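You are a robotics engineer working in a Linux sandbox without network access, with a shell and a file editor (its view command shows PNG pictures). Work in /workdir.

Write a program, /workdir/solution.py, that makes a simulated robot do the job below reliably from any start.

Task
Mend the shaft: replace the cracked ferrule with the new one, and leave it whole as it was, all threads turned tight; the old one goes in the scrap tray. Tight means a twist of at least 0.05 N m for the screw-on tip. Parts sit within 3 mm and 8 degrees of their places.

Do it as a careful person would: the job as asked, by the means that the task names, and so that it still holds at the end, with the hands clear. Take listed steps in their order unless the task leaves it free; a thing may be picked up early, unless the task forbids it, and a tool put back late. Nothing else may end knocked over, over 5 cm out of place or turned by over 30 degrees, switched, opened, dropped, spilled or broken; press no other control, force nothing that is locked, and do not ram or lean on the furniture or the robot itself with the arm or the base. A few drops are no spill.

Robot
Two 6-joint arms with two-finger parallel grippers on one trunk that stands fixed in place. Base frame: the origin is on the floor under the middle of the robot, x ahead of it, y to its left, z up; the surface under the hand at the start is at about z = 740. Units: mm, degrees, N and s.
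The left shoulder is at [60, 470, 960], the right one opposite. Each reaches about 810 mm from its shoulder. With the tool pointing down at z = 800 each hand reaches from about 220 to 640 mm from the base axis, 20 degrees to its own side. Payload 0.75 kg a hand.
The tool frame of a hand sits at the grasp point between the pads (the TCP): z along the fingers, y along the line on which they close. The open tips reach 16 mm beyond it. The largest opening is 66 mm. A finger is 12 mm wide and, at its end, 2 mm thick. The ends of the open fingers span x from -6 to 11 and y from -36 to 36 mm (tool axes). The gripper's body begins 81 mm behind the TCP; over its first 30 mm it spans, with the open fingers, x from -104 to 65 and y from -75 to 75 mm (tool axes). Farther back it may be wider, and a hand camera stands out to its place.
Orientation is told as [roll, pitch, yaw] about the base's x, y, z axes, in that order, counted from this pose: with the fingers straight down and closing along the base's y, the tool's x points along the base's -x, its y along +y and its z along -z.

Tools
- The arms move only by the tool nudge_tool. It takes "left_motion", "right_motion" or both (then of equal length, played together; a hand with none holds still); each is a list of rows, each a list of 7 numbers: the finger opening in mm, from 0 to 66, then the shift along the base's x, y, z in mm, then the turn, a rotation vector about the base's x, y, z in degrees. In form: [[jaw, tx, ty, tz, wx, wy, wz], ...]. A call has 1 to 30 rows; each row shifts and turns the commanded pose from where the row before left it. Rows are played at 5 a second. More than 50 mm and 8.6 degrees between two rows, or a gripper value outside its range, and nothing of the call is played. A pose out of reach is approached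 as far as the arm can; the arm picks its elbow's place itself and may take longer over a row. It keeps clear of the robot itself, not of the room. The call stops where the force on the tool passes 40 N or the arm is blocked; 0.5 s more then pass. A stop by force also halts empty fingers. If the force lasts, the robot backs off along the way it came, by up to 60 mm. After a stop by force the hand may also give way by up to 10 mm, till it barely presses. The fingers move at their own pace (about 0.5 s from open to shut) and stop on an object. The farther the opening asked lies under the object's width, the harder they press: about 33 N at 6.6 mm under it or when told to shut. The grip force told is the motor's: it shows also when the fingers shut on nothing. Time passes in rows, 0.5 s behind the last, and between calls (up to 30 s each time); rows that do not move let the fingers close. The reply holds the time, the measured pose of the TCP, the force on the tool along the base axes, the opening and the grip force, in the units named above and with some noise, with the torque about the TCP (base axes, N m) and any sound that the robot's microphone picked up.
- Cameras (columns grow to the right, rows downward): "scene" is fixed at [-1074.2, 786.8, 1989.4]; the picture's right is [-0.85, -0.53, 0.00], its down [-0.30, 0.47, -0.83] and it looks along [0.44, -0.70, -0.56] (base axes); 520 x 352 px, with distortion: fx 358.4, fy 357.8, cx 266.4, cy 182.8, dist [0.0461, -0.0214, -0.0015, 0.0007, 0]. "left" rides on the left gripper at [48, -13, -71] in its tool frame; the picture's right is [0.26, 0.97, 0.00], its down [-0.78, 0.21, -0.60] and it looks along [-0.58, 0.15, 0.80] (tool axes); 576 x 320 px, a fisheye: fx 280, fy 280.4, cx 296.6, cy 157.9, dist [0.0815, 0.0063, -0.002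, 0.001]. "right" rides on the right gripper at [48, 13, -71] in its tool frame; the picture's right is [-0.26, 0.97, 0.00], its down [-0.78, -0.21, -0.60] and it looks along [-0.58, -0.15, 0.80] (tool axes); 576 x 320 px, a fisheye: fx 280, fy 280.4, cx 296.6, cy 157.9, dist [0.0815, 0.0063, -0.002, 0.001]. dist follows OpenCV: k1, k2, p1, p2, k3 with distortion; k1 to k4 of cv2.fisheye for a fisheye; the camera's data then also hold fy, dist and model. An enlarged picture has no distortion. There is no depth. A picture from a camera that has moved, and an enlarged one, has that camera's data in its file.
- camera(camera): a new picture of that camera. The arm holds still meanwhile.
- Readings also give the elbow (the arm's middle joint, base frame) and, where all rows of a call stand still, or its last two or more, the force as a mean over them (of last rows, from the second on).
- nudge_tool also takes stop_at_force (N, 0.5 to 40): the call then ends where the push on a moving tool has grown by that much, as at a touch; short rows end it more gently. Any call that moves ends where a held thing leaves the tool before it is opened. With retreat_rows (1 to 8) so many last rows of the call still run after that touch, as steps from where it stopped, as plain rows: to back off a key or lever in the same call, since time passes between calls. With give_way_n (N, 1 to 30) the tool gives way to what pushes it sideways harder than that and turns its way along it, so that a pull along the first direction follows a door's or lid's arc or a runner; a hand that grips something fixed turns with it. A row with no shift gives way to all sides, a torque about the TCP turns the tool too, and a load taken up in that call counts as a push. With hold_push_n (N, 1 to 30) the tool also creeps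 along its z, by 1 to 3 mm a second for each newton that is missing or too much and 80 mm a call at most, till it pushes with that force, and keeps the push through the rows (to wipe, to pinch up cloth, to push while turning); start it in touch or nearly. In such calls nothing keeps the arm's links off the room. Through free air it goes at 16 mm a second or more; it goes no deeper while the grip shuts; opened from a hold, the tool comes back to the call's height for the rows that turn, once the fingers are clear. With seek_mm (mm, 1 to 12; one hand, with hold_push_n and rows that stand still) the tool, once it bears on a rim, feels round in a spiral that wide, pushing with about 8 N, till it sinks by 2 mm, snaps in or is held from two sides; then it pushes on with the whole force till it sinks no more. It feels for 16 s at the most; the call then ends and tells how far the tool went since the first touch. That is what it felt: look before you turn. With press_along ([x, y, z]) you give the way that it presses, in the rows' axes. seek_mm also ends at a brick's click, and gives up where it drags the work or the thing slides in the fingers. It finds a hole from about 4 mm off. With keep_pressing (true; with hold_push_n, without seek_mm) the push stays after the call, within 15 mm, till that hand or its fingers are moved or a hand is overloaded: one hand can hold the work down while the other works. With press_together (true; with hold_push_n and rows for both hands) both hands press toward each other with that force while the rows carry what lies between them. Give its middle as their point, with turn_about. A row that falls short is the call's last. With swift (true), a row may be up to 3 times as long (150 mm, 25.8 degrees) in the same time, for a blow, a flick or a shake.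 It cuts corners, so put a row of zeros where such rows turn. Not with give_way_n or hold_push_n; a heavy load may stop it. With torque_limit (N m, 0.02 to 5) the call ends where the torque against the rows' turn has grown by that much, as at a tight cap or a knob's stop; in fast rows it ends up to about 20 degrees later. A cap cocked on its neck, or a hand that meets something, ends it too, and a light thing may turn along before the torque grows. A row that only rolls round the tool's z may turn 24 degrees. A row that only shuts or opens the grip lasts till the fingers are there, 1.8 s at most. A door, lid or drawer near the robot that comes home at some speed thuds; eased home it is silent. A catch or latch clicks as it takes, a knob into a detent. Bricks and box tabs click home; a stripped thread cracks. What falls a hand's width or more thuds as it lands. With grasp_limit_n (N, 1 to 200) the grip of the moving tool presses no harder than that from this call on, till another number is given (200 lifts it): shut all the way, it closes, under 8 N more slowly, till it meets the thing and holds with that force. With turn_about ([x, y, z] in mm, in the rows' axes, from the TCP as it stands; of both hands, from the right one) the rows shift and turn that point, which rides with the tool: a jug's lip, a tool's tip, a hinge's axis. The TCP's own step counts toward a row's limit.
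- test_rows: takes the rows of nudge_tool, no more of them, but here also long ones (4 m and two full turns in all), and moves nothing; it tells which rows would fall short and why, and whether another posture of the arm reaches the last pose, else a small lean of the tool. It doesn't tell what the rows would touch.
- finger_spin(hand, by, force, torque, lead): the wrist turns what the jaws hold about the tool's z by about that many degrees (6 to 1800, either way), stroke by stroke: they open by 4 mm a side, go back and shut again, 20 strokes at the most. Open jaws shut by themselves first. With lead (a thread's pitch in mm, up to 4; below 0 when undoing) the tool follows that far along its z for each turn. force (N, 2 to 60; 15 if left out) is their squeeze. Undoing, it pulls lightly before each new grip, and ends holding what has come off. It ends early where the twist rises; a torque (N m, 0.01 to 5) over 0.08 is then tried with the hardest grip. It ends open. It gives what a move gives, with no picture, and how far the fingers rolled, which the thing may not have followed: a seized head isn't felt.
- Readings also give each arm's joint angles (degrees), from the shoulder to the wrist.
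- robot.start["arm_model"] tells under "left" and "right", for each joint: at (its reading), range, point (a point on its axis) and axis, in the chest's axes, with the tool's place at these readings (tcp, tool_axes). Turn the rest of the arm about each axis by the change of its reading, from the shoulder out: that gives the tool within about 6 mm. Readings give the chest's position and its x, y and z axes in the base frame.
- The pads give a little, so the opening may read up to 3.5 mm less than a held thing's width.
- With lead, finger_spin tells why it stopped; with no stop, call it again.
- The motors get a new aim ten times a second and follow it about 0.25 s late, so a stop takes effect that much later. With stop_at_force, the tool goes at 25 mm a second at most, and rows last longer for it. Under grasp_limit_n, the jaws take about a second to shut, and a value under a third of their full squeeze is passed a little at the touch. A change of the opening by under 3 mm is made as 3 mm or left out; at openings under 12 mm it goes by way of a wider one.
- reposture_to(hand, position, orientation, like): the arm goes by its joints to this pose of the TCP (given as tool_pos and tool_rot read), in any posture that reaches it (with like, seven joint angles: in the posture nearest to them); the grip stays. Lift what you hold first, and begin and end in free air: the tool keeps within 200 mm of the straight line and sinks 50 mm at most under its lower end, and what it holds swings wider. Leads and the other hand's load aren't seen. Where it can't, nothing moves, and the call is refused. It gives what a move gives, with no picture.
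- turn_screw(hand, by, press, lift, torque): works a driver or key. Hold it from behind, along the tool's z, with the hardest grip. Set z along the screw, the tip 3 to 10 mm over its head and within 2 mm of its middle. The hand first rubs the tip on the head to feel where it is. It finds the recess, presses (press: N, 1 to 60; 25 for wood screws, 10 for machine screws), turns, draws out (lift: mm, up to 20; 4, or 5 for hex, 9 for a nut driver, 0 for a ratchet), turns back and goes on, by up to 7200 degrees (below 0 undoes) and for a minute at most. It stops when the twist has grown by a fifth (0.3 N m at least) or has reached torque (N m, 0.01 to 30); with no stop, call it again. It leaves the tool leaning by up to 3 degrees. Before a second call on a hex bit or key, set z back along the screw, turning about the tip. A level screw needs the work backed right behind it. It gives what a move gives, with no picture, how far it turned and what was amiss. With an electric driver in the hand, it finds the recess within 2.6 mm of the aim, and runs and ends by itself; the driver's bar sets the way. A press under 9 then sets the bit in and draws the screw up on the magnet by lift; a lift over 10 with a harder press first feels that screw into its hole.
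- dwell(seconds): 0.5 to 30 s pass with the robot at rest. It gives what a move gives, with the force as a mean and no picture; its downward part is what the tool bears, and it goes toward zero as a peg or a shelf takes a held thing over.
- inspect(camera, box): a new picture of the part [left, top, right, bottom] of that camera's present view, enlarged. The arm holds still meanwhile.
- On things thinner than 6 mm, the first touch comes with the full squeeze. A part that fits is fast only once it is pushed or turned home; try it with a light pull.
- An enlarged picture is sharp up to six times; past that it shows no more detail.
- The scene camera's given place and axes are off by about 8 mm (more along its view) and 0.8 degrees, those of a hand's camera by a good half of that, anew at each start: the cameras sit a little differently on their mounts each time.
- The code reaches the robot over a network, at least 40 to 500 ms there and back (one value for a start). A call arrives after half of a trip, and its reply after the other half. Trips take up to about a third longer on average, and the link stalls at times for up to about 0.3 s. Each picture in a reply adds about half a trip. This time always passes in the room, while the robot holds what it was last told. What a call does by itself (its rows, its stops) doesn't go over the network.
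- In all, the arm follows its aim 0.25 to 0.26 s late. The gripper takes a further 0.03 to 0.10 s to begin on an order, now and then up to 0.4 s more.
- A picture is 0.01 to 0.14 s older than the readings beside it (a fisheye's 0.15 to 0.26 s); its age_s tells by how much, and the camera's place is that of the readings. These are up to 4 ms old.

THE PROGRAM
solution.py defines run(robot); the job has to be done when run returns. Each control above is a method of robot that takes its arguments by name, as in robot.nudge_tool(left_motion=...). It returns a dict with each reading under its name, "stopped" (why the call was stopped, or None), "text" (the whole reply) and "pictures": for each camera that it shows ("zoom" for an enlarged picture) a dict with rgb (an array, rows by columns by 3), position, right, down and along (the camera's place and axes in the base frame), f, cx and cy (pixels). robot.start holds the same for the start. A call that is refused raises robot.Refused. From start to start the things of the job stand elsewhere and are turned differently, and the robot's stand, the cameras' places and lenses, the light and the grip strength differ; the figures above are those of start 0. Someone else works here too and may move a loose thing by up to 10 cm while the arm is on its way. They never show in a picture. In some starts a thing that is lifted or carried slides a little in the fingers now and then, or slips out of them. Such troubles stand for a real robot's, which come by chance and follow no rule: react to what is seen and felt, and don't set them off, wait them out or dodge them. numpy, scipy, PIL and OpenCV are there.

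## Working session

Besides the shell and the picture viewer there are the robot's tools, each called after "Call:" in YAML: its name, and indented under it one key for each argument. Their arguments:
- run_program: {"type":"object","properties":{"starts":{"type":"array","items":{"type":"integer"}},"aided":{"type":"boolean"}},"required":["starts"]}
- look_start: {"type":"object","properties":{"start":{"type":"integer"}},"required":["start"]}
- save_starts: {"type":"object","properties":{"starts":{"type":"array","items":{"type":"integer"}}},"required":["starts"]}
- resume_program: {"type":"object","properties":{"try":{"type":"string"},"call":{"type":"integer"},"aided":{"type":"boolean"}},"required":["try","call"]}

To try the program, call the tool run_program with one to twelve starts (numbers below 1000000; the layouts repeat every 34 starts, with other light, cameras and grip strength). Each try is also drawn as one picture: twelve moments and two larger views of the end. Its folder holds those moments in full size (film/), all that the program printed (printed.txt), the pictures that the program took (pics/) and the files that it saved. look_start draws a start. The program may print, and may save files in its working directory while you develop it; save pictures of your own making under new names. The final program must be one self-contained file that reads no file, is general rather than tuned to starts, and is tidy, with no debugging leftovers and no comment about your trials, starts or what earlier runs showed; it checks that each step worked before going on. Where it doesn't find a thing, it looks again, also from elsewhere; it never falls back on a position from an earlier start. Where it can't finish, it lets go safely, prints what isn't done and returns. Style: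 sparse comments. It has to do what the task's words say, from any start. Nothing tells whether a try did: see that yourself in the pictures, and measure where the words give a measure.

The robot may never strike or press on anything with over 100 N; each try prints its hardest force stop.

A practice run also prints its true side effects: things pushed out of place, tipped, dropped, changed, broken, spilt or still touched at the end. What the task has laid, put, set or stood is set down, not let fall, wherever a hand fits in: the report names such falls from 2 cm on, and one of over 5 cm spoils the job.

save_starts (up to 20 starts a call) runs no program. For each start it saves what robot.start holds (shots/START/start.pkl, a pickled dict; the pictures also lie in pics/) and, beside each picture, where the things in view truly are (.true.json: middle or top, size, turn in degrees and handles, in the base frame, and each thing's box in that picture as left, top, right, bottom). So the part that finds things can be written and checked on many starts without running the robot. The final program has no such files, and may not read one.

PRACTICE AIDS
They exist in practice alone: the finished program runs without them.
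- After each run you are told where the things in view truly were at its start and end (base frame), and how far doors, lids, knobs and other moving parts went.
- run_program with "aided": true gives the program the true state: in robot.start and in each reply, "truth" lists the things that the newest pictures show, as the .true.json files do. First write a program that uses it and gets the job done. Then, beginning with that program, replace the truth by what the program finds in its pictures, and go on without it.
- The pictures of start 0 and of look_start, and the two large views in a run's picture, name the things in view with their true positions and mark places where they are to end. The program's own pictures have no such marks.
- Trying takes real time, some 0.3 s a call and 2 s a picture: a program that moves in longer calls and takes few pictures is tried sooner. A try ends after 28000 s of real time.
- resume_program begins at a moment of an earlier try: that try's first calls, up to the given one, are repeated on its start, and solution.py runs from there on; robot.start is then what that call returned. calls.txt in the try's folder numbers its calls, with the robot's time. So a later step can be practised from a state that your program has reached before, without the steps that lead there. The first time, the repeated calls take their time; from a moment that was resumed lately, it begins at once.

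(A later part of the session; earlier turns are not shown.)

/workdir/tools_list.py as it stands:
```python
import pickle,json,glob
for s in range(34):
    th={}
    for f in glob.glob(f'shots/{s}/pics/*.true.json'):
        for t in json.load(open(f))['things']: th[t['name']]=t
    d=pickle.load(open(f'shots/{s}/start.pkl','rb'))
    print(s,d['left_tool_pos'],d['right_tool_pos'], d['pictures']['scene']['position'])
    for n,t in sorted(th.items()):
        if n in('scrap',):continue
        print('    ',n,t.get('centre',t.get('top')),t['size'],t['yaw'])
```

```bash
cd /workdir; sed -i "s/t\['size'\],t\['yaw'\]/t.get('size'),t.get('yaw')/; s/in('scrap',)/in('scrap','brass collar','screw-on tip')/" tools_list.py; python3 tools_list.py; cat shots/2/pics/*.true.json
```

```text
0 [327.8, 130.7, 1008.2] [277.6, -79.6, 1049.0] [-1074.2   786.8  1989.4]
     cracked ferrule [428.0, 5.0, 830.0] [13.0, 13.0, 20.0] -90.0
     ferrule leaflet [628.0, 43.0, 873.0] [420.0, 193.0, 265.0] -85.0
     green tip tin [388.0, 400.0, 749.0] [45.0, 45.0, 19.0] -90.0
     new ferrule [288.0, 162.0, 759.0] [13.0, 13.0, 20.0] 49.0
     scrap tray [363.0, -125.0, 752.0] [110.0, 90.0, 24.0] -48.0
     tip parts board [322.0, 110.0, 747.0] [140.0, 130.0, 15.0] -99.0
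1 [306.0, 177.6, 1098.2] [282.3, -58.4, 1053.4] [  -9.3  859.  1542.5]
     cracked ferrule [428.0, 55.0, 830.0] [13.0, 13.0, 20.0] -90.0
     new ferrule [336.0, 122.0, 759.0] [13.0, 13.0, 20.0] -77.0
     scrap tray [412.0, -65.0, 752.0] [110.0, 90.0, 24.0] 5.0
     tip parts board [316.0, 186.0, 747.0] [140.0, 130.0, 15.0] -64.0
2 [337.2, 103.0, 1008.4] [295.9, -192.9, 1088.7] [ -696.7 -1953.5  2191.9]
     card box right back ear [439.0, 452.0, 741.0] None None
     card box right front ear [261.0, 452.0, 741.0] None None
     card box right side [351.0, 452.0, 741.0] None None
     cracked ferrule [378.0, -45.0, 830.0] [13.0, 13.0, 20.0] -90.0
     ferrule leaflet [610.0, -53.0, 873.0] [420.0, 193.0, 265.0] -83.0
     green tip tin [338.0, 350.0, 749.0] [45.0, 45.0, 19.0] -90.0
     new ferrule [455.0, 48.0, 750.0] [13.0, 13.0, 20.0] -82.0
     scrap tray [328.0, -203.0, 752.0] [110.0, 90.0, 24.0] -116.0
     tip parts board [261.0, 88.0, 747.0] [140.0, 130.0, 15.0] -73.0
3 [311.3, 167.3, 1098.4] [339.2, -95.1, 1043.3] [ -593.6 -1945.6  2193.7]
     cracked ferrule [428.0, 5.0, 830.0] [13.0, 13.0, 20.0] -90.0
     ferrule leaflet [727.0, -15.0, 873.0] [420.0, 193.0, 265.0] -85.0
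     green tip tin [388.0, 400.0, 749.0] [45.0, 45.0, 19.0] -90.0
     new ferrule [479.0, 174.0, 759.0] [13.0, 13.0, 20.0] 56.0
     scrap tray [342.0, -86.0, 752.0] [110.0, 90.0, 24.0] -87.0
     tip parts board [497.0, 112.0, 747.0] [140.0, 130.0, 15.0] -128.0
4 [338.1, 99.7, 1008.1] [374.7, -182.8, 1008.9] [-810.9  419.4 2071.2]
     cracked ferrule [378.0, 5.0, 830.0] [13.0, 13.0, 20.0] -90.0
     ferrule leaflet [587.0, 81.0, 873.0] [420.0, 193.0, 265.0] -77.0
     green tip tin [338.0, 400.0, 749.0] [45.0, 45.0, 19.0] -90.0
     new ferrule [297.0, 28.0, 750.0] [13.0, 13.0, 20.0] 16.0
     scrap tray [345.0, -117.0, 752.0] [110.0, 90.0, 24.0] -84.0
     tip parts board [306.0, 140.0, 747.0] [140.0, 130.0, 15.0] -77.0
5 [373.9, 185.1, 1009.2] [330.4, -121.6, 1008.5] [-674.8  692.7 1803. ]
     cracked ferrule [428.0, 55.0, 830.0] [13.0, 13.0, 20.0] -90.0
     ferrule leaflet [673.0, 125.0, 873.0] [420.0, 193.0, 265.0] -74.0
     green tip tin [388.0, 450.0, 749.0] [45.0, 45.0, 19.0] -90.0
     new ferrule [367.0, 18.0, 750.0] [13.0, 13.0, 20.0] 20.0
     scrap tray [322.0, -84.0, 752.0] [110.0, 90.0, 24.0] -64.0
     tip parts board [303.0, 197.0, 747.0] [140.0, 130.0, 15.0] -104.0
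6 [364.9, 203.1, 1009.2] [277.9, -77.6, 1076.3] [ 378.9  921.4 1323.5]
     cracked ferrule [428.0, 105.0, 830.0] [13.0, 13.0, 20.0] -90.0
     ferrule leaflet [687.0, 118.0, 873.0] [420.0, 193.0, 265.0] -106.0
     green tip tin [388.0, 500.0, 749.0] [45.0, 45.0, 19.0] -90.0
     new ferrule [374.0, 100.0, 750.0] [13.0, 13.0, 20.0] 44.0
     scrap tray [343.0, -21.0, 752.0] [110.0, 90.0, 24.0] -83.0
     tip parts board [354.0, 242.0, 747.0] [140.0, 130.0, 15.0] -90.0
7 [281.3, 215.2, 1136.0] [285.4, -46.2, 1070.1] [-116.9  919.2 1791. ]
     cracked ferrule [428.0, 155.0, 830.0] [13.0, 13.0, 20.0] -90.0
     scrap tray [483.0, -3.0, 752.0] [110.0, 90.0, 24.0] -108.0
     tip parts board [462.0, 321.0, 747.0] [140.0, 130.0, 15.0] -77.0
8 [287.1, 23.8, 1036.6] [318.9, -270.3, 1131.5] [-1489.6   790.8  2246.5]
     card box right front ear [311.0, 352.0, 741.0] None None
     cracked ferrule [428.0, -145.0, 830.0] [13.0, 13.0, 20.0] -90.0
     ferrule leaflet [615.0, -63.0, 873.0] [420.0, 193.0, 265.0] -82.0
     green tip tin [388.0, 250.0, 749.0] [45.0, 45.0, 19.0] -90.0
     new ferrule [429.0, 61.0, 759.0] [13.0, 13.0, 20.0] -36.0
     scrap tray [312.0, -167.0, 752.0] [110.0, 90.0, 24.0] -110.0
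     tip parts board [378.0, 17.0, 747.0] [140.0, 130.0, 15.0] -83.0
9 [347.0, 60.2, 1006.9] [338.1, -246.1, 1087.6] [-636.2  412.8 1989.9]
     card box right back ear [439.0, 402.0, 741.0] None None
     card box right front ear [261.0, 402.0, 741.0] None None
     card box right side [351.0, 402.0, 741.0] None None
     cracked ferrule [378.0, -95.0, 830.0] [13.0, 13.0, 20.0] -90.0
     ferrule leaflet [595.0, -114.0, 873.0] [420.0, 193.0, 265.0] -96.0
     green tip tin [338.0, 300.0, 749.0] [45.0, 45.0, 19.0] -90.0
     new ferrule [441.0, -89.0, 750.0] [13.0, 13.0, 20.0] 10.0
     scrap tray [391.0, -253.0, 752.0] [110.0, 90.0, 24.0] -105.0
     tip parts board [270.0, -24.0, 747.0] [140.0, 130.0, 15.0] -119.0
10 [352.6, 224.5, 1075.4] [273.0, -92.6, 1076.0] [-872.2  574.1 1973.6]
     cracked ferrule [428.0, 55.0, 830.0] [13.0, 13.0, 20.0] -90.0
     green tip tin [388.0, 450.0, 749.0] [45.0, 45.0, 19.0] -90.0
     scrap tray [314.0, -74.0, 752.0] [110.0, 90.0, 24.0] -66.0
     tip parts board [328.0, 223.0, 747.0] [140.0, 130.0, 15.0] -69.0
11 [262.2, 122.7, 1092.5] [270.2, -102.4, 1076.9] [ -498.8 -2118.5  2092.8]
     cracked ferrule [378.0, -45.0, 830.0] [13.0, 13.0, 20.0] -90.0
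     ferrule leaflet [629.0, -39.0, 873.0] [420.0, 193.0, 265.0] -88.0
     green tip tin [338.0, 350.0, 749.0] [45.0, 45.0, 19.0] -90.0
     new ferrule [397.0, 203.0, 746.0] [13.0, 13.0, 20.0] 90.0
     scrap tray [362.0, -182.0, 752.0] [110.0, 90.0, 24.0] 112.0
     tip parts board [376.0, 113.0, 747.0] [140.0, 130.0, 15.0] -90.0
12 [369.4, 193.5, 1029.7] [335.4, -108.2, 1007.5] [-734.6  483.  2019.5]
     cracked ferrule [378.0, 55.0, 830.0] [13.0, 13.0, 20.0] -90.0
     ferrule leaflet [651.0, 35.0, 873.0] [420.0, 193.0, 265.0] -86.0
     green tip tin [338.0, 450.0, 749.0] [45.0, 45.0, 19.0] -90.0
     new ferrule [451.0, 127.0, 750.0] [13.0, 13.0, 20.0] -81.0
     scrap tray [366.0, -100.0, 752.0] [110.0, 90.0, 24.0] -70.0
     tip parts board [335.0, 190.0, 747.0] [140.0, 130.0, 15.0] -64.0
13 [259.3, 128.4, 1098.9] [326.2, -133.9, 1009.0] [-694.1  854.7 1615. ]
     cracked ferrule [428.0, 55.0, 830.0] [13.0, 13.0, 20.0] -90.0
     scrap tray [332.0, -86.0, 752.0] [110.0, 90.0, 24.0] -62.0
     tip parts board [412.0, 233.0, 747.0] [140.0, 130.0, 15.0] -121.0
14 [332.4, 118.5, 1008.8] [366.8, -198.8, 1036.5] [-247.4  372.6 2244.5]
     card box right front ear [311.0, 452.0, 741.0] None None
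     card box right side [401.0, 452.0, 741.0] None None
     cracked ferrule [428.0, -45.0, 830.0] [13.0, 13.0, 20.0] -90.0
     ferrule leaflet [600.0, 81.0, 873.0] [420.0, 193.0, 265.0] -92.0
     green tip tin [388.0, 350.0, 749.0] [45.0, 45.0, 19.0] -90.0
     new ferrule [308.0, 164.0, 759.0] [13.0, 13.0, 20.0] 66.0
     scrap tray [345.0, -153.0, 752.0] [110.0, 90.0, 24.0] -121.0
     tip parts board [315.0, 111.0, 747.0] [140.0, 130.0, 15.0] -62.0
15 [327.8, 130.9, 1008.3] [263.6, -117.9, 1080.2] [ -111.7 -2452.6  1547.2]
     card box right front ear [311.0, 452.0, 741.0] None None
     card box right side [401.0, 452.0, 741.0] None None
     cracked ferrule [428.0, -45.0, 830.0] [13.0, 13.0, 20.0] -90.0
     ferrule leaflet [662.0, 4.0, 873.0] [420.0, 193.0, 265.0] -77.0
     green tip tin [388.0, 350.0, 749.0] [45.0, 45.0, 19.0] -90.0
     new ferrule [478.0, 92.0, 750.0] [13.0, 13.0, 20.0] -179.0
     scrap tray [339.0, -176.0, 752.0] [110.0, 90.0, 24.0] -68.0
     tip parts board [327.0, 70.0, 747.0] [140.0, 130.0, 15.0] -118.0
16 [291.6, 200.4, 1099.8] [286.5, -38.2, 1074.7] [-828.   376.3 2154.7]
     cracked ferrule [428.0, 105.0, 830.0] [13.0, 13.0, 20.0] -90.0
     new ferrule [293.0, 125.0, 750.0] [13.0, 13.0, 20.0] 37.0
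     scrap tray [449.0, 9.0, 752.0] [110.0, 90.0, 24.0] 0.0
     tip parts board [326.0, 282.0, 747.0] [140.0, 130.0, 15.0] -100.0
17 [329.4, 125.7, 1008.8] [304.4, -179.0, 1080.7] [-907.3  759.1 1388.3]
     card box right front ear [311.0, 452.0, 741.0] None None
     card box right side [401.0, 452.0, 741.0] None None
     ferrule leaflet [622.0, 27.0, 873.0] [420.0, 193.0, 265.0] -98.0
     green tip tin [388.0, 350.0, 749.0] [45.0, 45.0, 19.0] -90.0
     new ferrule [337.0, 195.0, 750.0] [13.0, 13.0, 20.0] 20.0
     scrap tray [314.0, -171.0, 752.0] [110.0, 90.0, 24.0] -72.0
     tip parts board [347.0, 114.0, 747.0] [140.0, 130.0, 15.0] -80.0
18 [325.4, 136.4, 1008.8] [365.5, -200.9, 1009.0] [-1210.7   574.1  2121.9]
     card box right back ear [489.0, 452.0, 741.0] None None
     card box right front ear [311.0, 452.0, 741.0] None None
     card box right side [401.0, 452.0, 741.0] None None
     cracked ferrule [428.0, -45.0, 830.0] [13.0, 13.0, 20.0] -90.0
     ferrule leaflet [663.0, 10.0, 873.0] [420.0, 193.0, 265.0] -80.0
     green tip tin [388.0, 350.0, 749.0] [45.0, 45.0, 19.0] -90.0
     new ferrule [500.0, 16.0, 750.0] [13.0, 13.0, 20.0] -72.0
     scrap tray [348.0, -92.0, 752.0] [110.0, 90.0, 24.0] 7.0
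     tip parts board [334.0, 98.0, 747.0] [140.0, 130.0, 15.0] -85.0
19 [352.9, 274.9, 1100.6] [284.0, -50.5, 1076.8] [-754.4  903.6 2158.8]
     cracked ferrule [478.0, 105.0, 830.0] [13.0, 13.0, 20.0] -90.0
     green tip tin [438.0, 500.0, 749.0] [45.0, 45.0, 19.0] -90.0
     new ferrule [306.0, 59.0, 750.0] [13.0, 13.0, 20.0] -54.0
     scrap tray [559.0, 50.0, 752.0] [110.0, 90.0, 24.0] -93.0
     tip parts board [443.0, 244.0, 747.0] [140.0, 130.0, 15.0] -80.0
20 [394.1, 287.3, 1044.6] [283.4, -56.1, 1079.0] [ 366.4 1003.6 1227. ]
     card box right back ear [489.0, 602.0, 741.0] None None
     card box right front ear [311.0, 602.0, 741.0] None None
     card box right side [402.0, 602.0, 741.0] None None
     cracked ferrule [428.0, 105.0, 830.0] [13.0, 13.0, 20.0] -90.0
     ferrule leaflet [655.0, 201.0, 873.0] [420.0, 193.0, 265.0] -107.0
     green tip tin [388.0, 500.0, 749.0] [45.0, 45.0, 19.0] -90.0
     new ferrule [334.0, 198.0, 759.0] [13.0, 13.0, 20.0] 53.0
     scrap tray [374.0, -47.0, 752.0] [110.0, 90.0, 24.0] -117.0
     tip parts board [344.0, 243.0, 747.0] [140.0, 130.0, 15.0] -75.0
21 [367.6, 197.8, 1033.2] [271.2, -99.3, 1074.9] [ -485.1 -2001.   2159. ]
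     card box right back ear [439.0, 502.0, 741.0] None None
     card box right front ear [261.0, 502.0, 741.0] None None
     card box right side [352.0, 502.0, 741.0] None None
     cracked ferrule [378.0, 5.0, 830.0] [13.0, 13.0, 20.0] -90.0
     ferrule leaflet [643.0, 32.0, 873.0] [420.0, 193.0, 265.0] -79.0
     green tip tin [338.0, 400.0, 749.0] [45.0, 45.0, 19.0] -90.0
     new ferrule [369.0, 180.0, 759.0] [13.0, 13.0, 20.0] -143.0
     scrap tray [390.0, -142.0, 752.0] [110.0, 90.0, 24.0] -77.0
     tip parts board [384.0, 189.0, 747.0] [140.0, 130.0, 15.0] -124.0
22 [362.2, 206.9, 1009.1] [326.0, -132.4, 1008.1] [-905.6  551.9 1799.7]
     card box right front ear [311.0, 552.0, 741.0] None None
     card box right side [401.0, 552.0, 741.0] None None
     cracked ferrule [428.0, 55.0, 830.0] [13.0, 13.0, 20.0] -90.0
     ferrule leaflet [689.0, 53.0, 873.0] [420.0, 193.0, 265.0] -83.0
     green tip tin [388.0, 450.0, 749.0] [45.0, 45.0, 19.0] -90.0
     new ferrule [415.0, 148.0, 750.0] [13.0, 13.0, 20.0] -94.0
     scrap tray [442.0, -118.0, 752.0] [110.0, 90.0, 24.0] -82.0
     tip parts board [304.0, 76.0, 747.0] [140.0, 130.0, 15.0] -105.0
23 [287.2, 28.5, 1047.5] [371.1, -397.7, 1042.6] [-599.7  707.  1485.1]
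     cracked ferrule [378.0, -95.0, 830.0] [13.0, 13.0, 20.0] -90.0
     ferrule leaflet [658.0, -36.0, 873.0] [420.0, 193.0, 265.0] -71.0
     green tip tin [338.0, 300.0, 749.0] [45.0, 45.0, 19.0] -90.0
     new ferrule [326.0, -56.0, 750.0] [13.0, 13.0, 20.0] -94.0
     scrap tray [356.0, -256.0, 752.0] [110.0, 90.0, 24.0] -64.0
     tip parts board [362.0, 86.0, 747.0] [140.0, 130.0, 15.0] -74.0
     tip press leaflet [698.0, -603.0, 1253.0] [420.0, 193.0, 265.0] -90.0
24 [305.5, 179.0, 1094.0] [272.7, -93.0, 1055.2] [ -654.8 -2136.8  1899.6]
     green tip tin [388.0, 450.0, 749.0] [45.0, 45.0, 19.0] -90.0
     new ferrule [528.0, 169.0, 750.0] [13.0, 13.0, 20.0] -154.0
     scrap tray [381.0, -97.0, 752.0] [110.0, 90.0, 24.0] -64.0
     tip parts board [328.0, 222.0, 747.0] [140.0, 130.0, 15.0] -77.0
25 [286.9, 28.9, 1046.1] [387.6, -316.6, 1097.2] [-473.8  266.9 2112.8]
     card box right front ear [311.0, 352.0, 741.0] None None
     cracked ferrule [428.0, -145.0, 830.0] [13.0, 13.0, 20.0] -90.0
     ferrule leaflet [604.0, -155.0, 873.0] [420.0, 193.0, 265.0] -90.0
     green tip tin [388.0, 250.0, 749.0] [45.0, 45.0, 19.0] -90.0
     new ferrule [471.0, -124.0, 750.0] [13.0, 13.0, 20.0] -74.0
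     scrap tray [323.0, -208.0, 752.0] [110.0, 90.0, 24.0] -102.0
     tip parts board [399.0, 28.0, 747.0] [140.0, 130.0, 15.0] -112.0
26 [314.2, 161.2, 1091.3] [275.6, -84.5, 1051.1] [-521.5  546.3 2137.8]
     green tip tin [388.0, 450.0, 749.0] [45.0, 45.0, 19.0] -90.0
     new ferrule [354.0, 98.0, 759.0] [13.0, 13.0, 20.0] 163.0
     scrap tray [387.0, -84.0, 752.0] [110.0, 90.0, 24.0] -61.0
     tip parts board [292.0, 112.0, 747.0] [140.0, 130.0, 15.0] -93.0
27 [362.0, 207.9, 1040.2] [338.4, -99.3, 1030.4] [-893.2  663.3 1783.2]
     cracked ferrule [478.0, 105.0, 830.0] [13.0, 13.0, 20.0] -90.0
     ferrule leaflet [686.0, 132.0, 873.0] [420.0, 193.0, 265.0] -95.0
     green tip tin [438.0, 500.0, 749.0] [45.0, 45.0, 19.0] -90.0
     new ferrule [333.0, 34.0, 750.0] [13.0, 13.0, 20.0] 7.0
     scrap tray [473.0, -62.0, 752.0] [110.0, 90.0, 24.0] -95.0
     tip parts board [450.0, 289.0, 747.0] [140.0, 130.0, 15.0] -51.0
28 [376.3, 179.6, 1008.7] [330.7, -123.3, 1032.0] [ -502.2 -1985.8  2132.2]
     cracked ferrule [428.0, 55.0, 830.0] [13.0, 13.0, 20.0] -90.0
     ferrule leaflet [699.0, 81.0, 873.0] [420.0, 193.0, 265.0] -83.0
     green tip tin [388.0, 450.0, 749.0] [45.0, 45.0, 19.0] -90.0
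     new ferrule [516.0, 213.0, 750.0] [13.0, 13.0, 20.0] -177.0
     scrap tray [469.0, -88.0, 752.0] [110.0, 90.0, 24.0] -88.0
     tip parts board [339.0, 232.0, 747.0] [140.0, 130.0, 15.0] -90.0
29 [335.3, 109.4, 1008.1] [274.2, -90.5, 1078.1] [ -558.  -1890.5  2219.3]
     cracked ferrule [428.0, 55.0, 830.0] [13.0, 13.0, 20.0] -90.0
     ferrule leaflet [706.0, 95.0, 873.0] [420.0, 193.0, 265.0] -89.0
     green tip tin [388.0, 450.0, 749.0] [45.0, 45.0, 19.0] -90.0
     new ferrule [488.0, -33.0, 750.0] [13.0, 13.0, 20.0] -68.0
     scrap tray [316.0, -68.0, 752.0] [110.0, 90.0, 24.0] -114.0
     tip parts board [348.0, 152.0, 747.0] [140.0, 130.0, 15.0] -124.0
30 [332.9, 117.7, 1008.8] [314.7, -159.6, 1049.2] [-458.5  590.1 1970.7]
     card box right front ear [311.0, 452.0, 741.0] None None
     card box right side [401.0, 452.0, 741.0] None None
     ferrule leaflet [698.0, -35.0, 873.0] [420.0, 193.0, 265.0] -104.0
     green tip tin [388.0, 350.0, 749.0] [45.0, 45.0, 19.0] -90.0
     new ferrule [320.0, 65.0, 747.0] [13.0, 13.0, 20.0] -97.0
     scrap tray [360.0, -119.0, 752.0] [110.0, 90.0, 24.0] 27.0
     tip parts board [423.0, 134.0, 747.0] [140.0, 130.0, 15.0] -101.0
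31 [372.5, 188.4, 1008.5] [279.2, -72.1, 1079.8] [-1459.8   516.   2008.9]
     ferrule leaflet [662.0, 95.0, 873.0] [420.0, 193.0, 265.0] -91.0
     green tip tin [438.0, 500.0, 749.0] [45.0, 45.0, 19.0] -90.0
     new ferrule [475.0, -5.0, 750.0] [13.0, 13.0, 20.0] -95.0
     scrap tray [353.0, 11.0, 752.0] [110.0, 90.0, 24.0] -77.0
     tip parts board [416.0, 242.0, 747.0] [140.0, 130.0, 15.0] -64.0
32 [326.0, 135.8, 1039.8] [318.4, -152.2, 1031.1] [ -497.  -1930.8  2259.4]
     card box right front ear [311.0, 452.0, 741.0] None None
     card box right side [401.0, 452.0, 741.0] None None
     cracked ferrule [428.0, -45.0, 830.0] [13.0, 13.0, 20.0] -90.0
     ferrule leaflet [621.0, 22.0, 873.0] [420.0, 193.0, 265.0] -88.0
     green tip tin [388.0, 350.0, 749.0] [45.0, 45.0, 19.0] -90.0
     new ferrule [365.0, 84.0, 759.0] [13.0, 13.0, 20.0] -58.0
     scrap tray [311.0, -143.0, 752.0] [110.0, 90.0, 24.0] 90.0
     tip parts board [381.0, 135.0, 747.0] [140.0, 130.0, 15.0] -94.0
33 [332.9, 117.6, 1008.5] [304.1, -180.5, 1115.2] [-1084.6   771.3  1931.2]
     card box right front ear [311.0, 452.0, 741.0] None None
     card box right side [401.0, 452.0, 741.0] None None
     cracked ferrule [428.0, -45.0, 830.0] [13.0, 13.0, 20.0] -90.0
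     ferrule leaflet [701.0, -12.0, 873.0] [420.0, 193.0, 265.0] -83.0
     green tip tin [388.0, 350.0, 749.0] [45.0, 45.0, 19.0] -90.0
     new ferrule [432.0, 77.0, 759.0] [13.0, 13.0, 20.0] -54.0
     scrap tray [338.0, -47.0, 752.0] [110.0, 90.0, 24.0] -165.0
     tip parts board [388.0, 127.0, 747.0] [140.0, 130.0, 15.0] -96.0
{"time_s": 0.0, "things": [{"name": "new ferrule", "centre": [455.0, 48.0, 750.0], "size": [13.0, 13.0, 20.0], "yaw": -82.0, "tilt": 0, "foot_top_z": [740.0, 760.0], "box": [218, 90, 231, 106]}, {"name": "brass collar", "centre": [378.0, -45.0, 844.0], "size": [13.0, 13.0, 8.0], "yaw": -90.0, "tilt": 0, "foot_top_z": [840.0, 848.0], "box": [118, 36, 133, 53]}, {"name": "screw-on tip", "centre": [378.0, -45.0, 854.0], "size": [13.0, 13.0, 12.0], "yaw": -90.0, "tilt": 0, "foot_top_z": [848.0, 860.0], "box": [109, 39, 129, 58]}, {"name": "cracked ferrule", "centre": [378.0, -45.0, 830.0], "size": [13.0, 13.0, 20.0], "yaw": -90.0, "tilt": 0, "foot_top_z": [820.0, 840.0], "box": [123, 31, 143, 51]}, {"name": "scrap", "top": [328.0, -203.0, 744.0], "size": [104.0, 84.0], "yaw": -116.0}, {"name": "tip parts board", "centre": [261.0, 88.0, 747.0], "size": [140.0, 130.0, 15.0], "yaw": -73.0, "tilt": 0, "foot_top_z": [740.0, 755.0], "box": [214, -108, 375, 12]}, {"name": "scrap tray", "centre": [328.0, -203.0, 752.0], "size": [110.0, 90.0, 24.0], "yaw": -116.0, "tilt": 0, "foot_top_z": [740.0, 764.0], "box": [-7, -115, 125, 41]}, {"name": "green tip tin", "centre": [338.0, 350.0, 749.0], "size": [45.0, 45.0, 19.0], "yaw": -90.0, "tilt": 0, "foot_top_z": [740.0, 759.0], "box": [440, 63, 477, 100]}, {"name": "ferrule leaflet", "centre": [610.0, -53.0, 873.0], "size": [420.0, 193.0, 265.0], "yaw": -83.0, "tilt": 0, "foot_top_z": [740.0, 1005.0], "box": [53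, 94, 289, 363]}, {"name": "card box right side", "centre": [351.0, 452.0, 741.0], "moves": "turns", "axis": [-1.0, 0.0, 0.0], "pivot": [351.0, 473.0, 741.0], "now": 0.0, "shut_open": [90.0, 0.0], "box": [463, 62, 531, 145]}, {"name": "card box right front ear", "centre": [261.0, 452.0, 741.0], "handles": [[240.0, 456.0, 741.0]], "moves": "turns", "axis": [0.0, 1.0, 0.0], "pivot": [288.0, 451.0, 741.0], "now": -0.0, "shut_open": [90.0, 0.0], "box": [506, 33, 548, 81]}, {"name": "card box right back ear", "centre": [439.0, 452.0, 741.0], "handles": [[457.0, 456.0, 741.0]], "moves": "turns", "axis": [0.0, -1.0, 0.0], "pivot": [415.0, 451.0, 741.0], "now": 0.0, "shut_open": [90.0, 0.0], "box": [456, 137, 484, 165]}]}{"time_s": 0.0, "things": [{"name": "new ferrule", "centre": [455.0, 48.0, 750.0], "size": [13.0, 13.0, 20.0], "yaw": -82.0, "tilt": 0, "foot_top_z": [740.0, 760.0], "box": [452, 68, 466, 81]}, {"name": "brass collar", "centre": [378.0, -45.0, 844.0], "size": [13.0, 13.0, 8.0], "yaw": -90.0, "tilt": 0, "foot_top_z": [840.0, 848.0], "box": [422, 50, 434, 63]}, {"name": "screw-on tip", "centre": [378.0, -45.0, 854.0], "size": [13.0, 13.0, 12.0], "yaw": -90.0, "tilt": 0, "foot_top_z": [848.0, 860.0], "box": [425, 53, 440, 67]}, {"name": "cracked ferrule", "centre": [378.0, -45.0, 830.0], "size": [13.0, 13.0, 20.0], "yaw": -90.0, "tilt": 0, "foot_top_z": [820.0, 840.0], "box": [417, 46, 431, 60]}, {"name": "scrap", "top": [328.0, -203.0, 744.0], "size": [104.0, 84.0], "yaw": -116.0}, {"name": "tip parts board", "centre": [261.0, 88.0, 747.0], "size": [140.0, 130.0, 15.0], "yaw": -73.0, "tilt": 0, "foot_top_z": [740.0, 755.0], "box": [408, -138, 550, 25]}, {"name": "scrap tray", "centre": [328.0, -203.0, 752.0], "size": [110.0, 90.0, 24.0], "yaw": -116.0, "tilt": 0,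 "foot_top_z": [740.0, 764.0], "box": [247, -14, 339, 64]}, {"name": "green tip tin", "centre": [338.0, 350.0, 749.0], "size": [45.0, 45.0, 19.0], "yaw": -90.0, "tilt": 0, "foot_top_z": [740.0, 759.0], "box": [583, -28, 621, 17]}, {"name": "ferrule leaflet", "centre": [610.0, -53.0, 873.0], "size": [420.0, 193.0, 265.0], "yaw": -83.0, "tilt": 0, "foot_top_z": [740.0, 1005.0], "box": [283, 72, 567, 323]}, {"name": "card box right side", "centre": [351.0, 452.0, 741.0], "moves": "turns", "axis": [-1.0, 0.0, 0.0], "pivot": [351.0, 473.0, 741.0], "now": 0.0, "shut_open": [90.0, 0.0], "box": [602, -23, 639, 42]}, {"name": "card box right front ear", "centre": [261.0, 452.0, 741.0], "handles": [[240.0, 456.0, 741.0]], "moves": "turns", "axis": [0.0, 1.0, 0.0], "pivot": [288.0, 451.0, 741.0], "now": -0.0, "shut_open": [90.0, 0.0]}, {"name": "card box right back ear", "centre": [439.0, 452.0, 741.0], "handles": [[457.0, 456.0, 741.0]], "moves": "turns", "axis": [0.0, -1.0, 0.0], "pivot": [415.0, 451.0, 741.0], "now": 0.0, "shut_open": [90.0, 0.0], "box": [608, 25, 634, 63]}]}{"time_s": 0.0, "things": [{"name": "new ferrule", "centre": [455.0, 48.0, 750.0], "size": [13.0, 13.0, 20.0], "yaw": -82.0, "tilt": 0, "foot_top_z": [740.0, 760.0]}, {"name": "brass collar", "centre": [378.0, -45.0, 844.0], "size": [13.0, 13.0, 8.0], "yaw": -90.0, "tilt": 0, "foot_top_z": [840.0, 848.0]}, {"name": "screw-on tip", "centre": [378.0, -45.0, 854.0], "size": [13.0, 13.0, 12.0], "yaw": -90.0, "tilt": 0, "foot_top_z": [848.0, 860.0]}, {"name": "cracked ferrule", "centre": [378.0, -45.0, 830.0], "size": [13.0, 13.0, 20.0], "yaw": -90.0, "tilt": 0, "foot_top_z": [820.0, 840.0]}, {"name": "scrap", "top": [328.0, -203.0, 744.0], "size": [104.0, 84.0], "yaw": -116.0}, {"name": "tip parts board", "centre":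 [261.0, 88.0, 747.0], "size": [140.0, 130.0, 15.0], "yaw": -73.0, "tilt": 0, "foot_top_z": [740.0, 755.0], "box": [338, 61, 348, 73]}, {"name": "scrap tray", "centre": [328.0, -203.0, 752.0], "size": [110.0, 90.0, 24.0], "yaw": -116.0, "tilt": 0, "foot_top_z": [740.0, 764.0], "box": [352, 80, 365, 92]}, {"name": "green tip tin", "centre": [338.0, 350.0, 749.0], "size": [45.0, 45.0, 19.0], "yaw": -90.0, "tilt": 0, "foot_top_z": [740.0, 759.0]}, {"name": "ferrule leaflet", "centre": [610.0, -53.0, 873.0], "size": [420.0, 193.0, 265.0], "yaw": -83.0, "tilt": 0, "foot_top_z": [740.0, 1005.0], "box": [364, 31, 414, 91]}, {"name": "card box right side", "centre": [351.0, 452.0, 741.0], "moves": "turns", "axis": [-1.0, 0.0, 0.0], "pivot": [351.0, 473.0, 741.0], "now": 0.0, "shut_open": [90.0, 0.0], "box": [336, 43, 348, 47]}, {"name": "card box right front ear", "centre": [261.0, 452.0, 741.0], "handles": [[240.0, 456.0, 741.0]], "moves": "turns", "axis": [0.0, 1.0, 0.0], "pivot": [288.0, 451.0, 741.0], "now": -0.0, "shut_open": [90.0, 0.0]}, {"name": "card box right back ear", "centre": [439.0, 452.0, 741.0], "handles": [[457.0, 456.0, 741.0]], "moves": "turns", "axis": [0.0, -1.0, 0.0], "pivot": [415.0, 451.0, 741.0], "now": 0.0, "shut_open": [90.0, 0.0]}]}
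```

```bash
cd /workdir; mkdir -p dev view; mv tools_list.py dev/; cat > dev/mont.py <<'E'
import pickle,cv2,numpy as np,sys
ss=[int(a) for a in sys.argv[1:]]
rows=[]
for s in ss:
    d=pickle.load(open(f'shots/{s}/start.pkl','rb'))['pictures']
    r=np.hstack([d['scene']['rgb'][:320],d['left']['rgb'][::-1,::-1],d['right']['rgb'][::-1,::-1]]).copy()
    cv2.putText(r,str(s),(5,25),0,0.8,(255,0,0),2)
    rows.append(r)
cv2.imwrite('view/m.png',np.vstack(rows)[...,::-1])
E
python3 dev/mont.py 2 6 11 30
```

```text
(no output)
```

View /workdir/view/m.png

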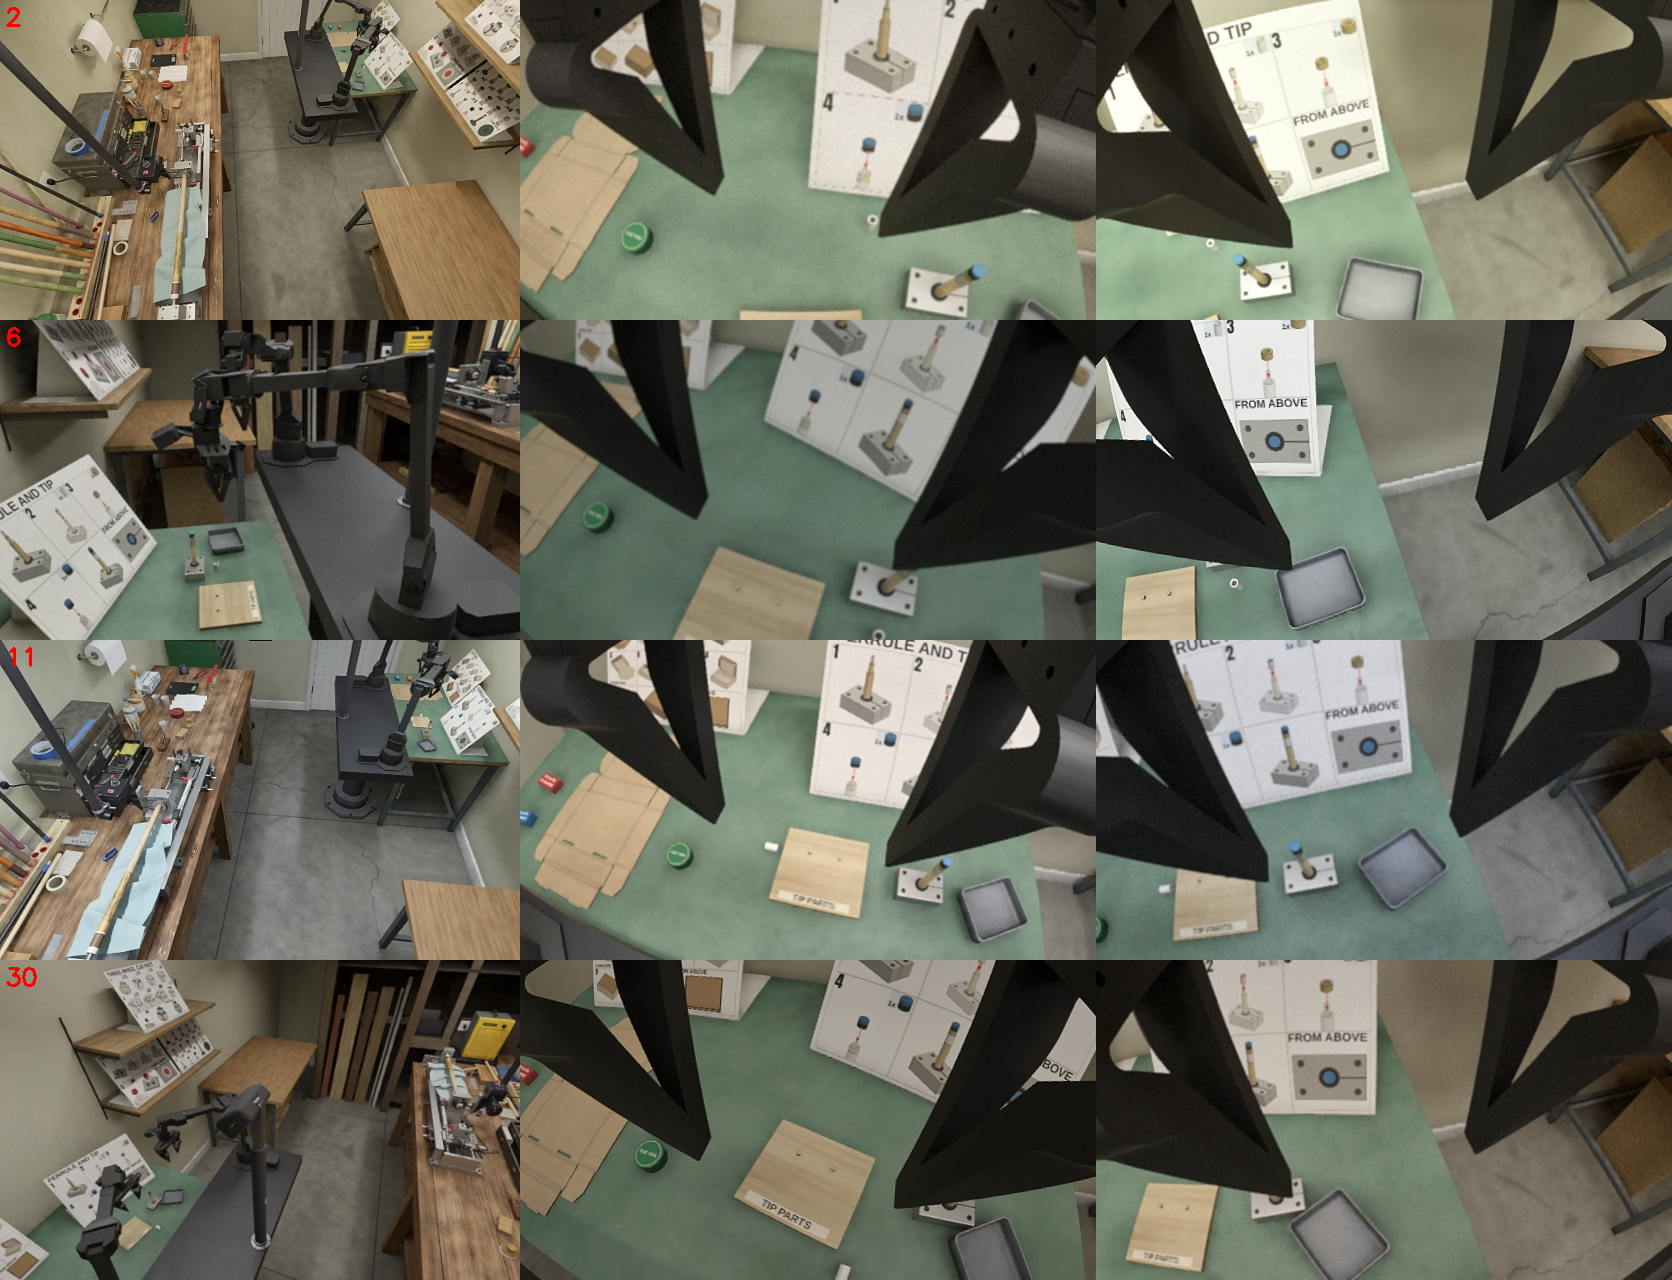

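```bash
cd /workdir; cat > dev/base.py <<'E'
import numpy as np, cv2, pickle
from scipy.spatial.transform import Rotation as Rot
R0=np.diag([-1.,1,-1])
def rmat(rpy): return Rot.from_euler('xyz',rpy,degrees=True).as_matrix()@R0
def rpy(R): return Rot.from_matrix(R@R0).as_euler('xyz',degrees=True)
np.set_printoptions(precision=2,suppress=True,linewidth=200)
class Arm:
    def __init__(s,robot,side):
        s.r=robot; s.side=side; s.last=robot.start
        s.cp=s.p.copy(); s.cR=s.R.copy(); s.jaw=s.last[side+'_finger_gap']
    @property
    def p(s): return np.array(s.last[s.side+'_tool_pos'])
    @property
    def R(s): return rmat(s.last[s.side+'_tool_rot'])
    def go(s,p=None,R=None,jaw=None,step=40,hold=0,**kw):
        p=s.cp if p is None else np.array(p,float); R=s.cR if R is None else R
        if jaw is not None: s.jaw=jaw
        d=p-s.cp; w=Rot.from_matrix(R@s.cR.T).as_rotvec(degrees=True)
        n=int(max(1,np.ceil(np.linalg.norm(d)/step),np.ceil(np.linalg.norm(w)/8)))
        rows=[[s.jaw,*(d/n),*(w/n)]]*n+[[s.jaw,0,0,0,0,0,0]]*hold
        for i in range(0,len(rows),30):
            s.last=s.r.nudge_tool(**{s.side+'_motion':[[float(v) for v in r] for r in rows[i:i+30]]},**kw)
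        s.cp=p; s.cR=R
        print(s.side,'cmd',p,rpy(R),'got',s.p,s.last[s.side+'_tool_rot'],'F',s.last[s.side+'_ft_force'],s.last[s.side+'_moment'],'gap',s.last[s.side+'_finger_gap'],s.last['stopped'],list(s.last['pictures']), s.last['time_s'])
        return s.last
def project(pic,P):
    d=np.array(P,float)-pic['position']
    x,y,z=d@pic['right'],d@pic['down'],d@pic['along']
    if pic.get('model')=='fisheye':
        r=np.hypot(x,y); th=np.arctan2(r,z); k=pic['dist']
        td=th*(1+k[0]*th**2+k[1]*th**4+k[2]*th**6+k[3]*th**8)
        return np.array([pic['cx']+pic['f']*td*x/r,pic['cy']+pic['fy']*td*y/r])
    return np.array([pic['cx']+pic['f']*x/z,pic['cy']+pic.get('fy',pic['f'])*y/z])
def zoom(robot,side,pic,P,w=96,h=None):
    u,v=project(pic,P); h=h or w*320/576
    u=np.clip(u,w/2,576-w/2); v=np.clip(v,h/2,320-h/2)
    r=robot.inspect(camera=side,box=[int(u-w/2),int(v-h/2),int(u+w/2),int(v+h/2)])
    return r
E
cat dev/base.py > solution.py; cat >> solution.py <<'E'
def run(robot):
    L=Arm(robot,'left')
    r=L.go([330,60,1000],rmat([0,-35,0]),hold=2)
    print(r['text'])
    r=robot.camera(camera='left'); pic=r['pictures']['left']
    print(r['text'], r.keys())
    z=zoom(robot,'left',pic,[628,43,873],300,240)
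    print(z['text'],{k:(v if k!='rgb' else v.shape) for k,v in z['pictures']['zoom'].items()})
    L.go([400,20,900],rmat([0,0,0]),hold=2)
    pic=robot.camera(camera='left')['pictures']['left']
    z=zoom(robot,'left',pic,[428,5,835],120,120)
    print(z['text'],{k:(v if k!='rgb' else v.shape) for k,v in z['pictures']['zoom'].items()})
    L.go([300,130,860],rmat([0,0,0]),hold=2)
    pic=robot.camera(camera='left')['pictures']['left']
    z=zoom(robot,'left',pic,[322,110,755],240,200)
    z=zoom(robot,'left',pic,[288,162,760],96,54)
    print(z['text'],{k:(v if k!='rgb' else v.shape) for k,v in z['pictures']['zoom'].items()})
    print(z.get('truth'))
    L.go(jaw=13,hold=4)
    pic=robot.camera(camera='left')['pictures']['left']
    L.go(jaw=0,hold=4)
    pic=robot.camera(camera='left')['pictures']['left']
E
```

```text
(no output)
```

Call:
run_program:
  starts: [0]
  aided: true

```text
start 0: the program ran to its end; ended at 10 s after 14 calls; force stops 0; side effects: none; picture: runs/004_start0/film.png
truly, at the start (base frame, mm): new ferrule middle [288.0, 162.0, 759.0], turned 49.0 degrees; brass collar middle [428.0, 5.0, 844.0], turned -90.0 degrees; screw-on tip middle [428.0, 5.0, 854.0], turned -90.0 degrees; cracked ferrule middle [428.0, 5.0, 830.0], turned -90.0 degrees; scrap top [363.0, -125.0, 744.0], turned -48.0 degrees; tip parts board middle [322.0, 110.0, 747.0], turned -99.0 degrees; scrap tray middle [363.0, -125.0, 752.0], turned -48.0 degrees; ferrule leaflet middle [628.0, 43.0, 873.0], turned -85.0 degrees; green tip tin middle [388.0, 400.0, 749.0], turned -90.0 degrees
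truly, at the end (base frame, mm): new ferrule middle [288.0, 162.0, 759.0], turned 49.0 degrees; brass collar middle [428.0, 5.0, 844.0], turned -90.0 degrees; screw-on tip middle [428.0, 5.0, 854.0], turned -90.0 degrees; cracked ferrule middle [428.0, 5.0, 830.0], turned -90.0 degrees; scrap top [363.0, -125.0, 744.0], turned -48.0 degrees; tip parts board middle [322.0, 110.0, 747.0], turned -99.0 degrees; scrap tray middle [363.0, -125.0, 752.0], turned -48.0 degrees; green tip tin middle [388.0, 400.0, 749.0], turned -90.0 degrees; ferrule leaflet middle [628.0, 43.0, 873.0], turned -85.0 degrees; card box right front ear middle [311.0, 502.0, 741.0], turned to -0.0 degrees (shut 90.0, open 0.0); card box right side middle [402.0, 502.0, 741.0], turned to 0.0 degrees (shut 90.0, open 0.0); card box right back ear middle [489.0, 502.0, 741.0], turned to 0.0 degrees (shut 90.0, open 0.0)
truly, parts that move: card box right front ear turns from 90 (shut) to 0 (open) degrees: -0 at the start, -0 to -0 on the way, -0 at the end; card box right side turns from 90 (shut) to 0 (open) degrees: 0 at the start, 0 to 0 on the way, 0 at the end; card box right back ear turns from 90 (shut) to 0 (open) degrees: 0 at the start, 0 to 0 on the way, 0 at the end
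8.  132.2 855. ] [0.7, 0.4, 0.0] F [2.0, -2.5, -1.3] [0.06, 0.08, -0.03] gap 66.0 None [] 6.1
5.48 times; it has an f, cx and cy of its own {'position': array([251. , 117.8, 926.7]), 'right': array([-0.26,  0.97,  0.01]), 'down': array([0.78, 0.2 , 0.6 ]), 'along': array([ 0.57,  0.16, -0.8 ]), 'f': 1534.8, 'cx': -13.9, 'cy': 888.2, 'age_s': 0.187, 'rgb': (576, 576, 3)}
[{'name': 'new ferrule', 'centre': [288.0, 162.0, 759.0], 'size': [13.0, 13.0, 20.0], 'yaw': 49.0, 'tilt': 0, 'foot_top_z': [749.0, 769.0]}, {'name': 'brass collar', 'centre': [428.0, 5.0, 844.0], 'size': [13.0, 13.0, 8.0], 'yaw': -90.0, 'tilt': 0, 'foot_top_z': [840.0, 848.0]}, {'name': 'screw-on tip', 'centre': [428.0, 5.0, 854.0], 'size': [13.0, 13.0, 12.0], 'yaw': -90.0, 'tilt': 0, 'foot_top_z': [848.0, 860.0]}, {'name': 'cracked ferrule', 'centre': [428.0, 5.0, 830.0], 'size': [13.0, 13.0, 20.0], 'yaw': -90.0, 'tilt': 0, 'foot_top_z': [820.0, 840.0]}, {'name': 'scrap', 'top': [363.0, -125.0, 744.0], 'size': [104.0, 84.0], 'yaw': -48.0}, {'name': 'tip parts board', 'centre': [322.0, 110.0, 747.0], 'size': [140.0, 130.0, 15.0], 'yaw': -99.0, 'tilt': 0, 'foot_top_z': [740.0, 755.0]}, {'name': 'scrap tray', 'centre': [363.0, -125.0, 752.0], 'size': [110.0, 90.0, 24.0], 'yaw': -48.0, 'tilt': 0, 'foot_top_z': [740.0, 764.0]}, {'name': 'green tip tin', 'centre': [388.0, 400.0, 749.0], 'size': [45.0, 45.0, 19.0], 'yaw': -90.0, 'tilt': 0, 'foot_top_z': [740.0, 759.0]}, {'name': 'ferrule leaflet', 'centre': [628.0, 43.0, 873.0], 'size': [420.0, 193.0, 265.0], 'yaw': -85.0, 'tilt': 0, 'foot_top_z': [740.0, 1005.0]}, {'name': 'card box right front ear', 'centre': [311.0, 502.0, 741.0], 'handles': [[290.0, 506.0, 741.0]], 'moves': 'turns', 'axis': [0.0, 1.0, 0.0], 'pivot': [338.0, 501.0, 741.0], 'now': -0.0, 'shut_open':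 [90.0, 0.0]}, {'name': 'card box right side', 'centre': [402.0, 502.0, 741.0], 'moves': 'turns', 'axis': [-1.0, 0.0, 0.0], 'pivot': [402.0, 523.0, 741.0], 'now': 0.0, 'shut_open': [90.0, 0.0]}, {'name': 'card box right back ear', 'centre': [489.0, 502.0, 741.0], 'handles': [[507.0, 506.0, 741.0]], 'moves': 'turns', 'axis': [0.0, -1.0, 0.0], 'pivot': [465.0, 501.0, 741.0], 'now': 0.0, 'shut_open': [90.0, 0.0]}]
left cmd [300. 130. 860.] [0. 0. 0.] got [297.7 132.2 855.6] [0.5, 0.3, 0.0] F [1.8, -2.2, -1.2] [0.04, 0.03, -0.02] gap 13.5 None [] 8.3
left cmd [300. 130. 860.] [0. 0. 0.] got [297.5 132.4 855.5] [0.5, 0.2, 0.0] F [1.2, -2.8, -0.7] [0.08, 0.03, -0.01] gap 0.0 None [] 10.2
```

```bash
cd /workdir; ls -R runs/004_start0; cut -c1-400 runs/004_start0/printed.txt; cat runs/004_start0/calls.txt | cut -c1-200
```

```text
runs/004_start0:
calls.txt
film
film.png
pics
printed.txt
solution.py

runs/004_start0/film:
00_0s.png
01_0s.png
02_0s.png
03_6s.png
04_6s.png
05_6s.png
06_6s.png
07_6s.png
08_6s.png
09_10s.png
10_10s.png
11_10s.png

runs/004_start0/pics:
000_left.json
000_left.png
000_right.json
000_right.png
000_scene.json
000_scene.png
002_left.json
002_left.png
003_zoom.json
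003_zoom.png
005_left.json
005_left.png
006_zoom.json
006_zoom.png
009_left.json
009_left.png
010_zoom.json
010_zoom.png
011_zoom.json
011_zoom.png
013_left.json
013_left.png
015_left.json
015_left.png
left cmd [ 330.   60. 1000.] [  0. -35.   0.] got [ 329.4   61.2 1004.7] [-0.3, -35.1, -0.3] F [-0.3, -0.2, 1.3] [0.06, 0.04, 0.08] gap 66.0 None [] 1.9
time_s: 1.9
left_tool_pos: [329.4, 61.2, 1004.7]
left_tool_rot: [-0.3, -35.1, -0.3]
left_ft_force: [-0.3, -0.2, 1.3]
left_mean force: [0.26, -0.59, 1.31]
left_moment: [0.06, 0.04, 0.08]
left_finger_gap: 66.0
left_grasp_force: 0.1
left_joint angles: [69.2, 16.5, 0.0, 85.6, -35.3, 67.8, 79.5]
left_elbow: [110.1, 337.0, 1230.9]
right_tool_pos: [277.6, -79.6, 1048.9]
right_tool_rot: [-0.8, 0.4, 0.2]
right_ft_force: [0.2, 1.2, 0.2]
right_mean force: [0.21, 0.23, 0.2]
right_moment: [0.02, 0.0, 0.0]
right_finger_gap: 66.0
right_grasp_force: 0.1
right_joint angles: [60.9, 18.3, 0.0, 67.3, 0.0, 95.3, 60.6]
right_elbow: [133.0, -338.1, 1226.1]
left joints allow a turn about the tool's z of: [250.0, -90.0]
chest position: [-0.0, 0.1, 960.1]
chest axes: [[1.0, 0.0, 0.0], [0.0, 1.0, 0.0], [0.0, 0.0, 1.0]]
taken dict_keys(['stopped', 'text', 'taken', 'truth', 'pictures'])
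1.61 times; it has an f, cx and cy of its own {'position': array([ 250.2,   48.9, 1036.1]), 'right': array([-0.2 ,  0.97, -0.15]), 'down': array([0.29, 0.21, 0.93]), 'along': array([ 0.94,  0.14, -0.32]), 'f': 450.5, 'cx': 375.9, 'cy': 351.9, 'age_s': 0.171, 'rgb': (576, 576, 3)}
left cmd [400.  20. 900.] [0. 0. 0.] got [400.   22.7 898.3] [0.0, -0.1, 0.1] F [-4.0, 4.8, 0.0] [-0.08, -0.08, -0.04] gap 66.0 None [] 4.2
4.48 times; it has an f, cx and cy of its own {'position': array([352.7,   9.5, 969.8]), 'right': array([-0.26,  0.97,  0.  ]), 'down': array([0.77, 0.21, 0.6 ]), 'along': array([ 0.58,  0.15, -0.8 ]), 'f': 1255.4, 'cx': 504.0, 'cy': 500.6, 'age_s': 0.166, 'rgb': (576, 576, 3)}
left cmd [300. 130. 860.] [0. 0. 0.] got [298.  132.2 855. ] [0.7, 0.4, 0.0] F [2.0, -2.5, -1.3] [0.06, 0.08, -0.03] gap 66.0 None [] 6.1
5.48 times; it has an f, cx and cy of its own {'position': array([251. , 117.8, 926.7]), 'right': array([-0.26,  0.97,  0.01]), 'down': array([0.78, 0.2 , 0.6 ]), 'along': array([ 0.57,  0.16, -0.8 ]), 'f': 1534.8, 'cx': -13.9, 'cy': 888.2, 'age_s': 0.187, 'rgb': (576, 576, 3)}
[{'name': 'new ferrule', 'centre': [288.0, 162.0, 759.0], 'size': [13.0, 13.0, 20.0], 'yaw': 49.0, 'tilt': 0, 'foot_top_z': [749.0, 769.0]}, {'name': 'brass collar', 'centre': [428.0, 5.0, 844.0], 'size': [13.0, 13.0, 8.0], 'yaw': -90.0, 'tilt': 0, 'foot_top_z': [840.0, 848.0]}, {'name': 'screw-on tip', 'centre': [428.0, 5.0, 854.0], 'size': [13.0, 13.0, 12.0], 'yaw': -90.0, 'tilt': 0, 'foot_top_z
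left cmd [300. 130. 860.] [0. 0. 0.] got [297.7 132.2 855.6] [0.5, 0.3, 0.0] F [1.8, -2.2, -1.2] [0.04, 0.03, -0.02] gap 13.5 None [] 8.3
left cmd [300. 130. 860.] [0. 0. 0.] got [297.5 132.4 855.5] [0.5, 0.2, 0.0] F [1.2, -2.8, -0.7] [0.08, 0.03, -0.01] gap 0.0 None [] 10.2
1 1.9 s nudge_tool
2 2.0 s camera
3 2.1 s inspect
4 4.2 s nudge_tool
5 4.2 s camera
6 4.3 s inspect
7 6.1 s nudge_tool
8 6.2 s camera
9 6.3 s inspect
10 6.3 s inspect
11 8.3 s nudge_tool
12 8.4 s camera
13 10.2 s nudge_tool
14 10.2 s camera
```

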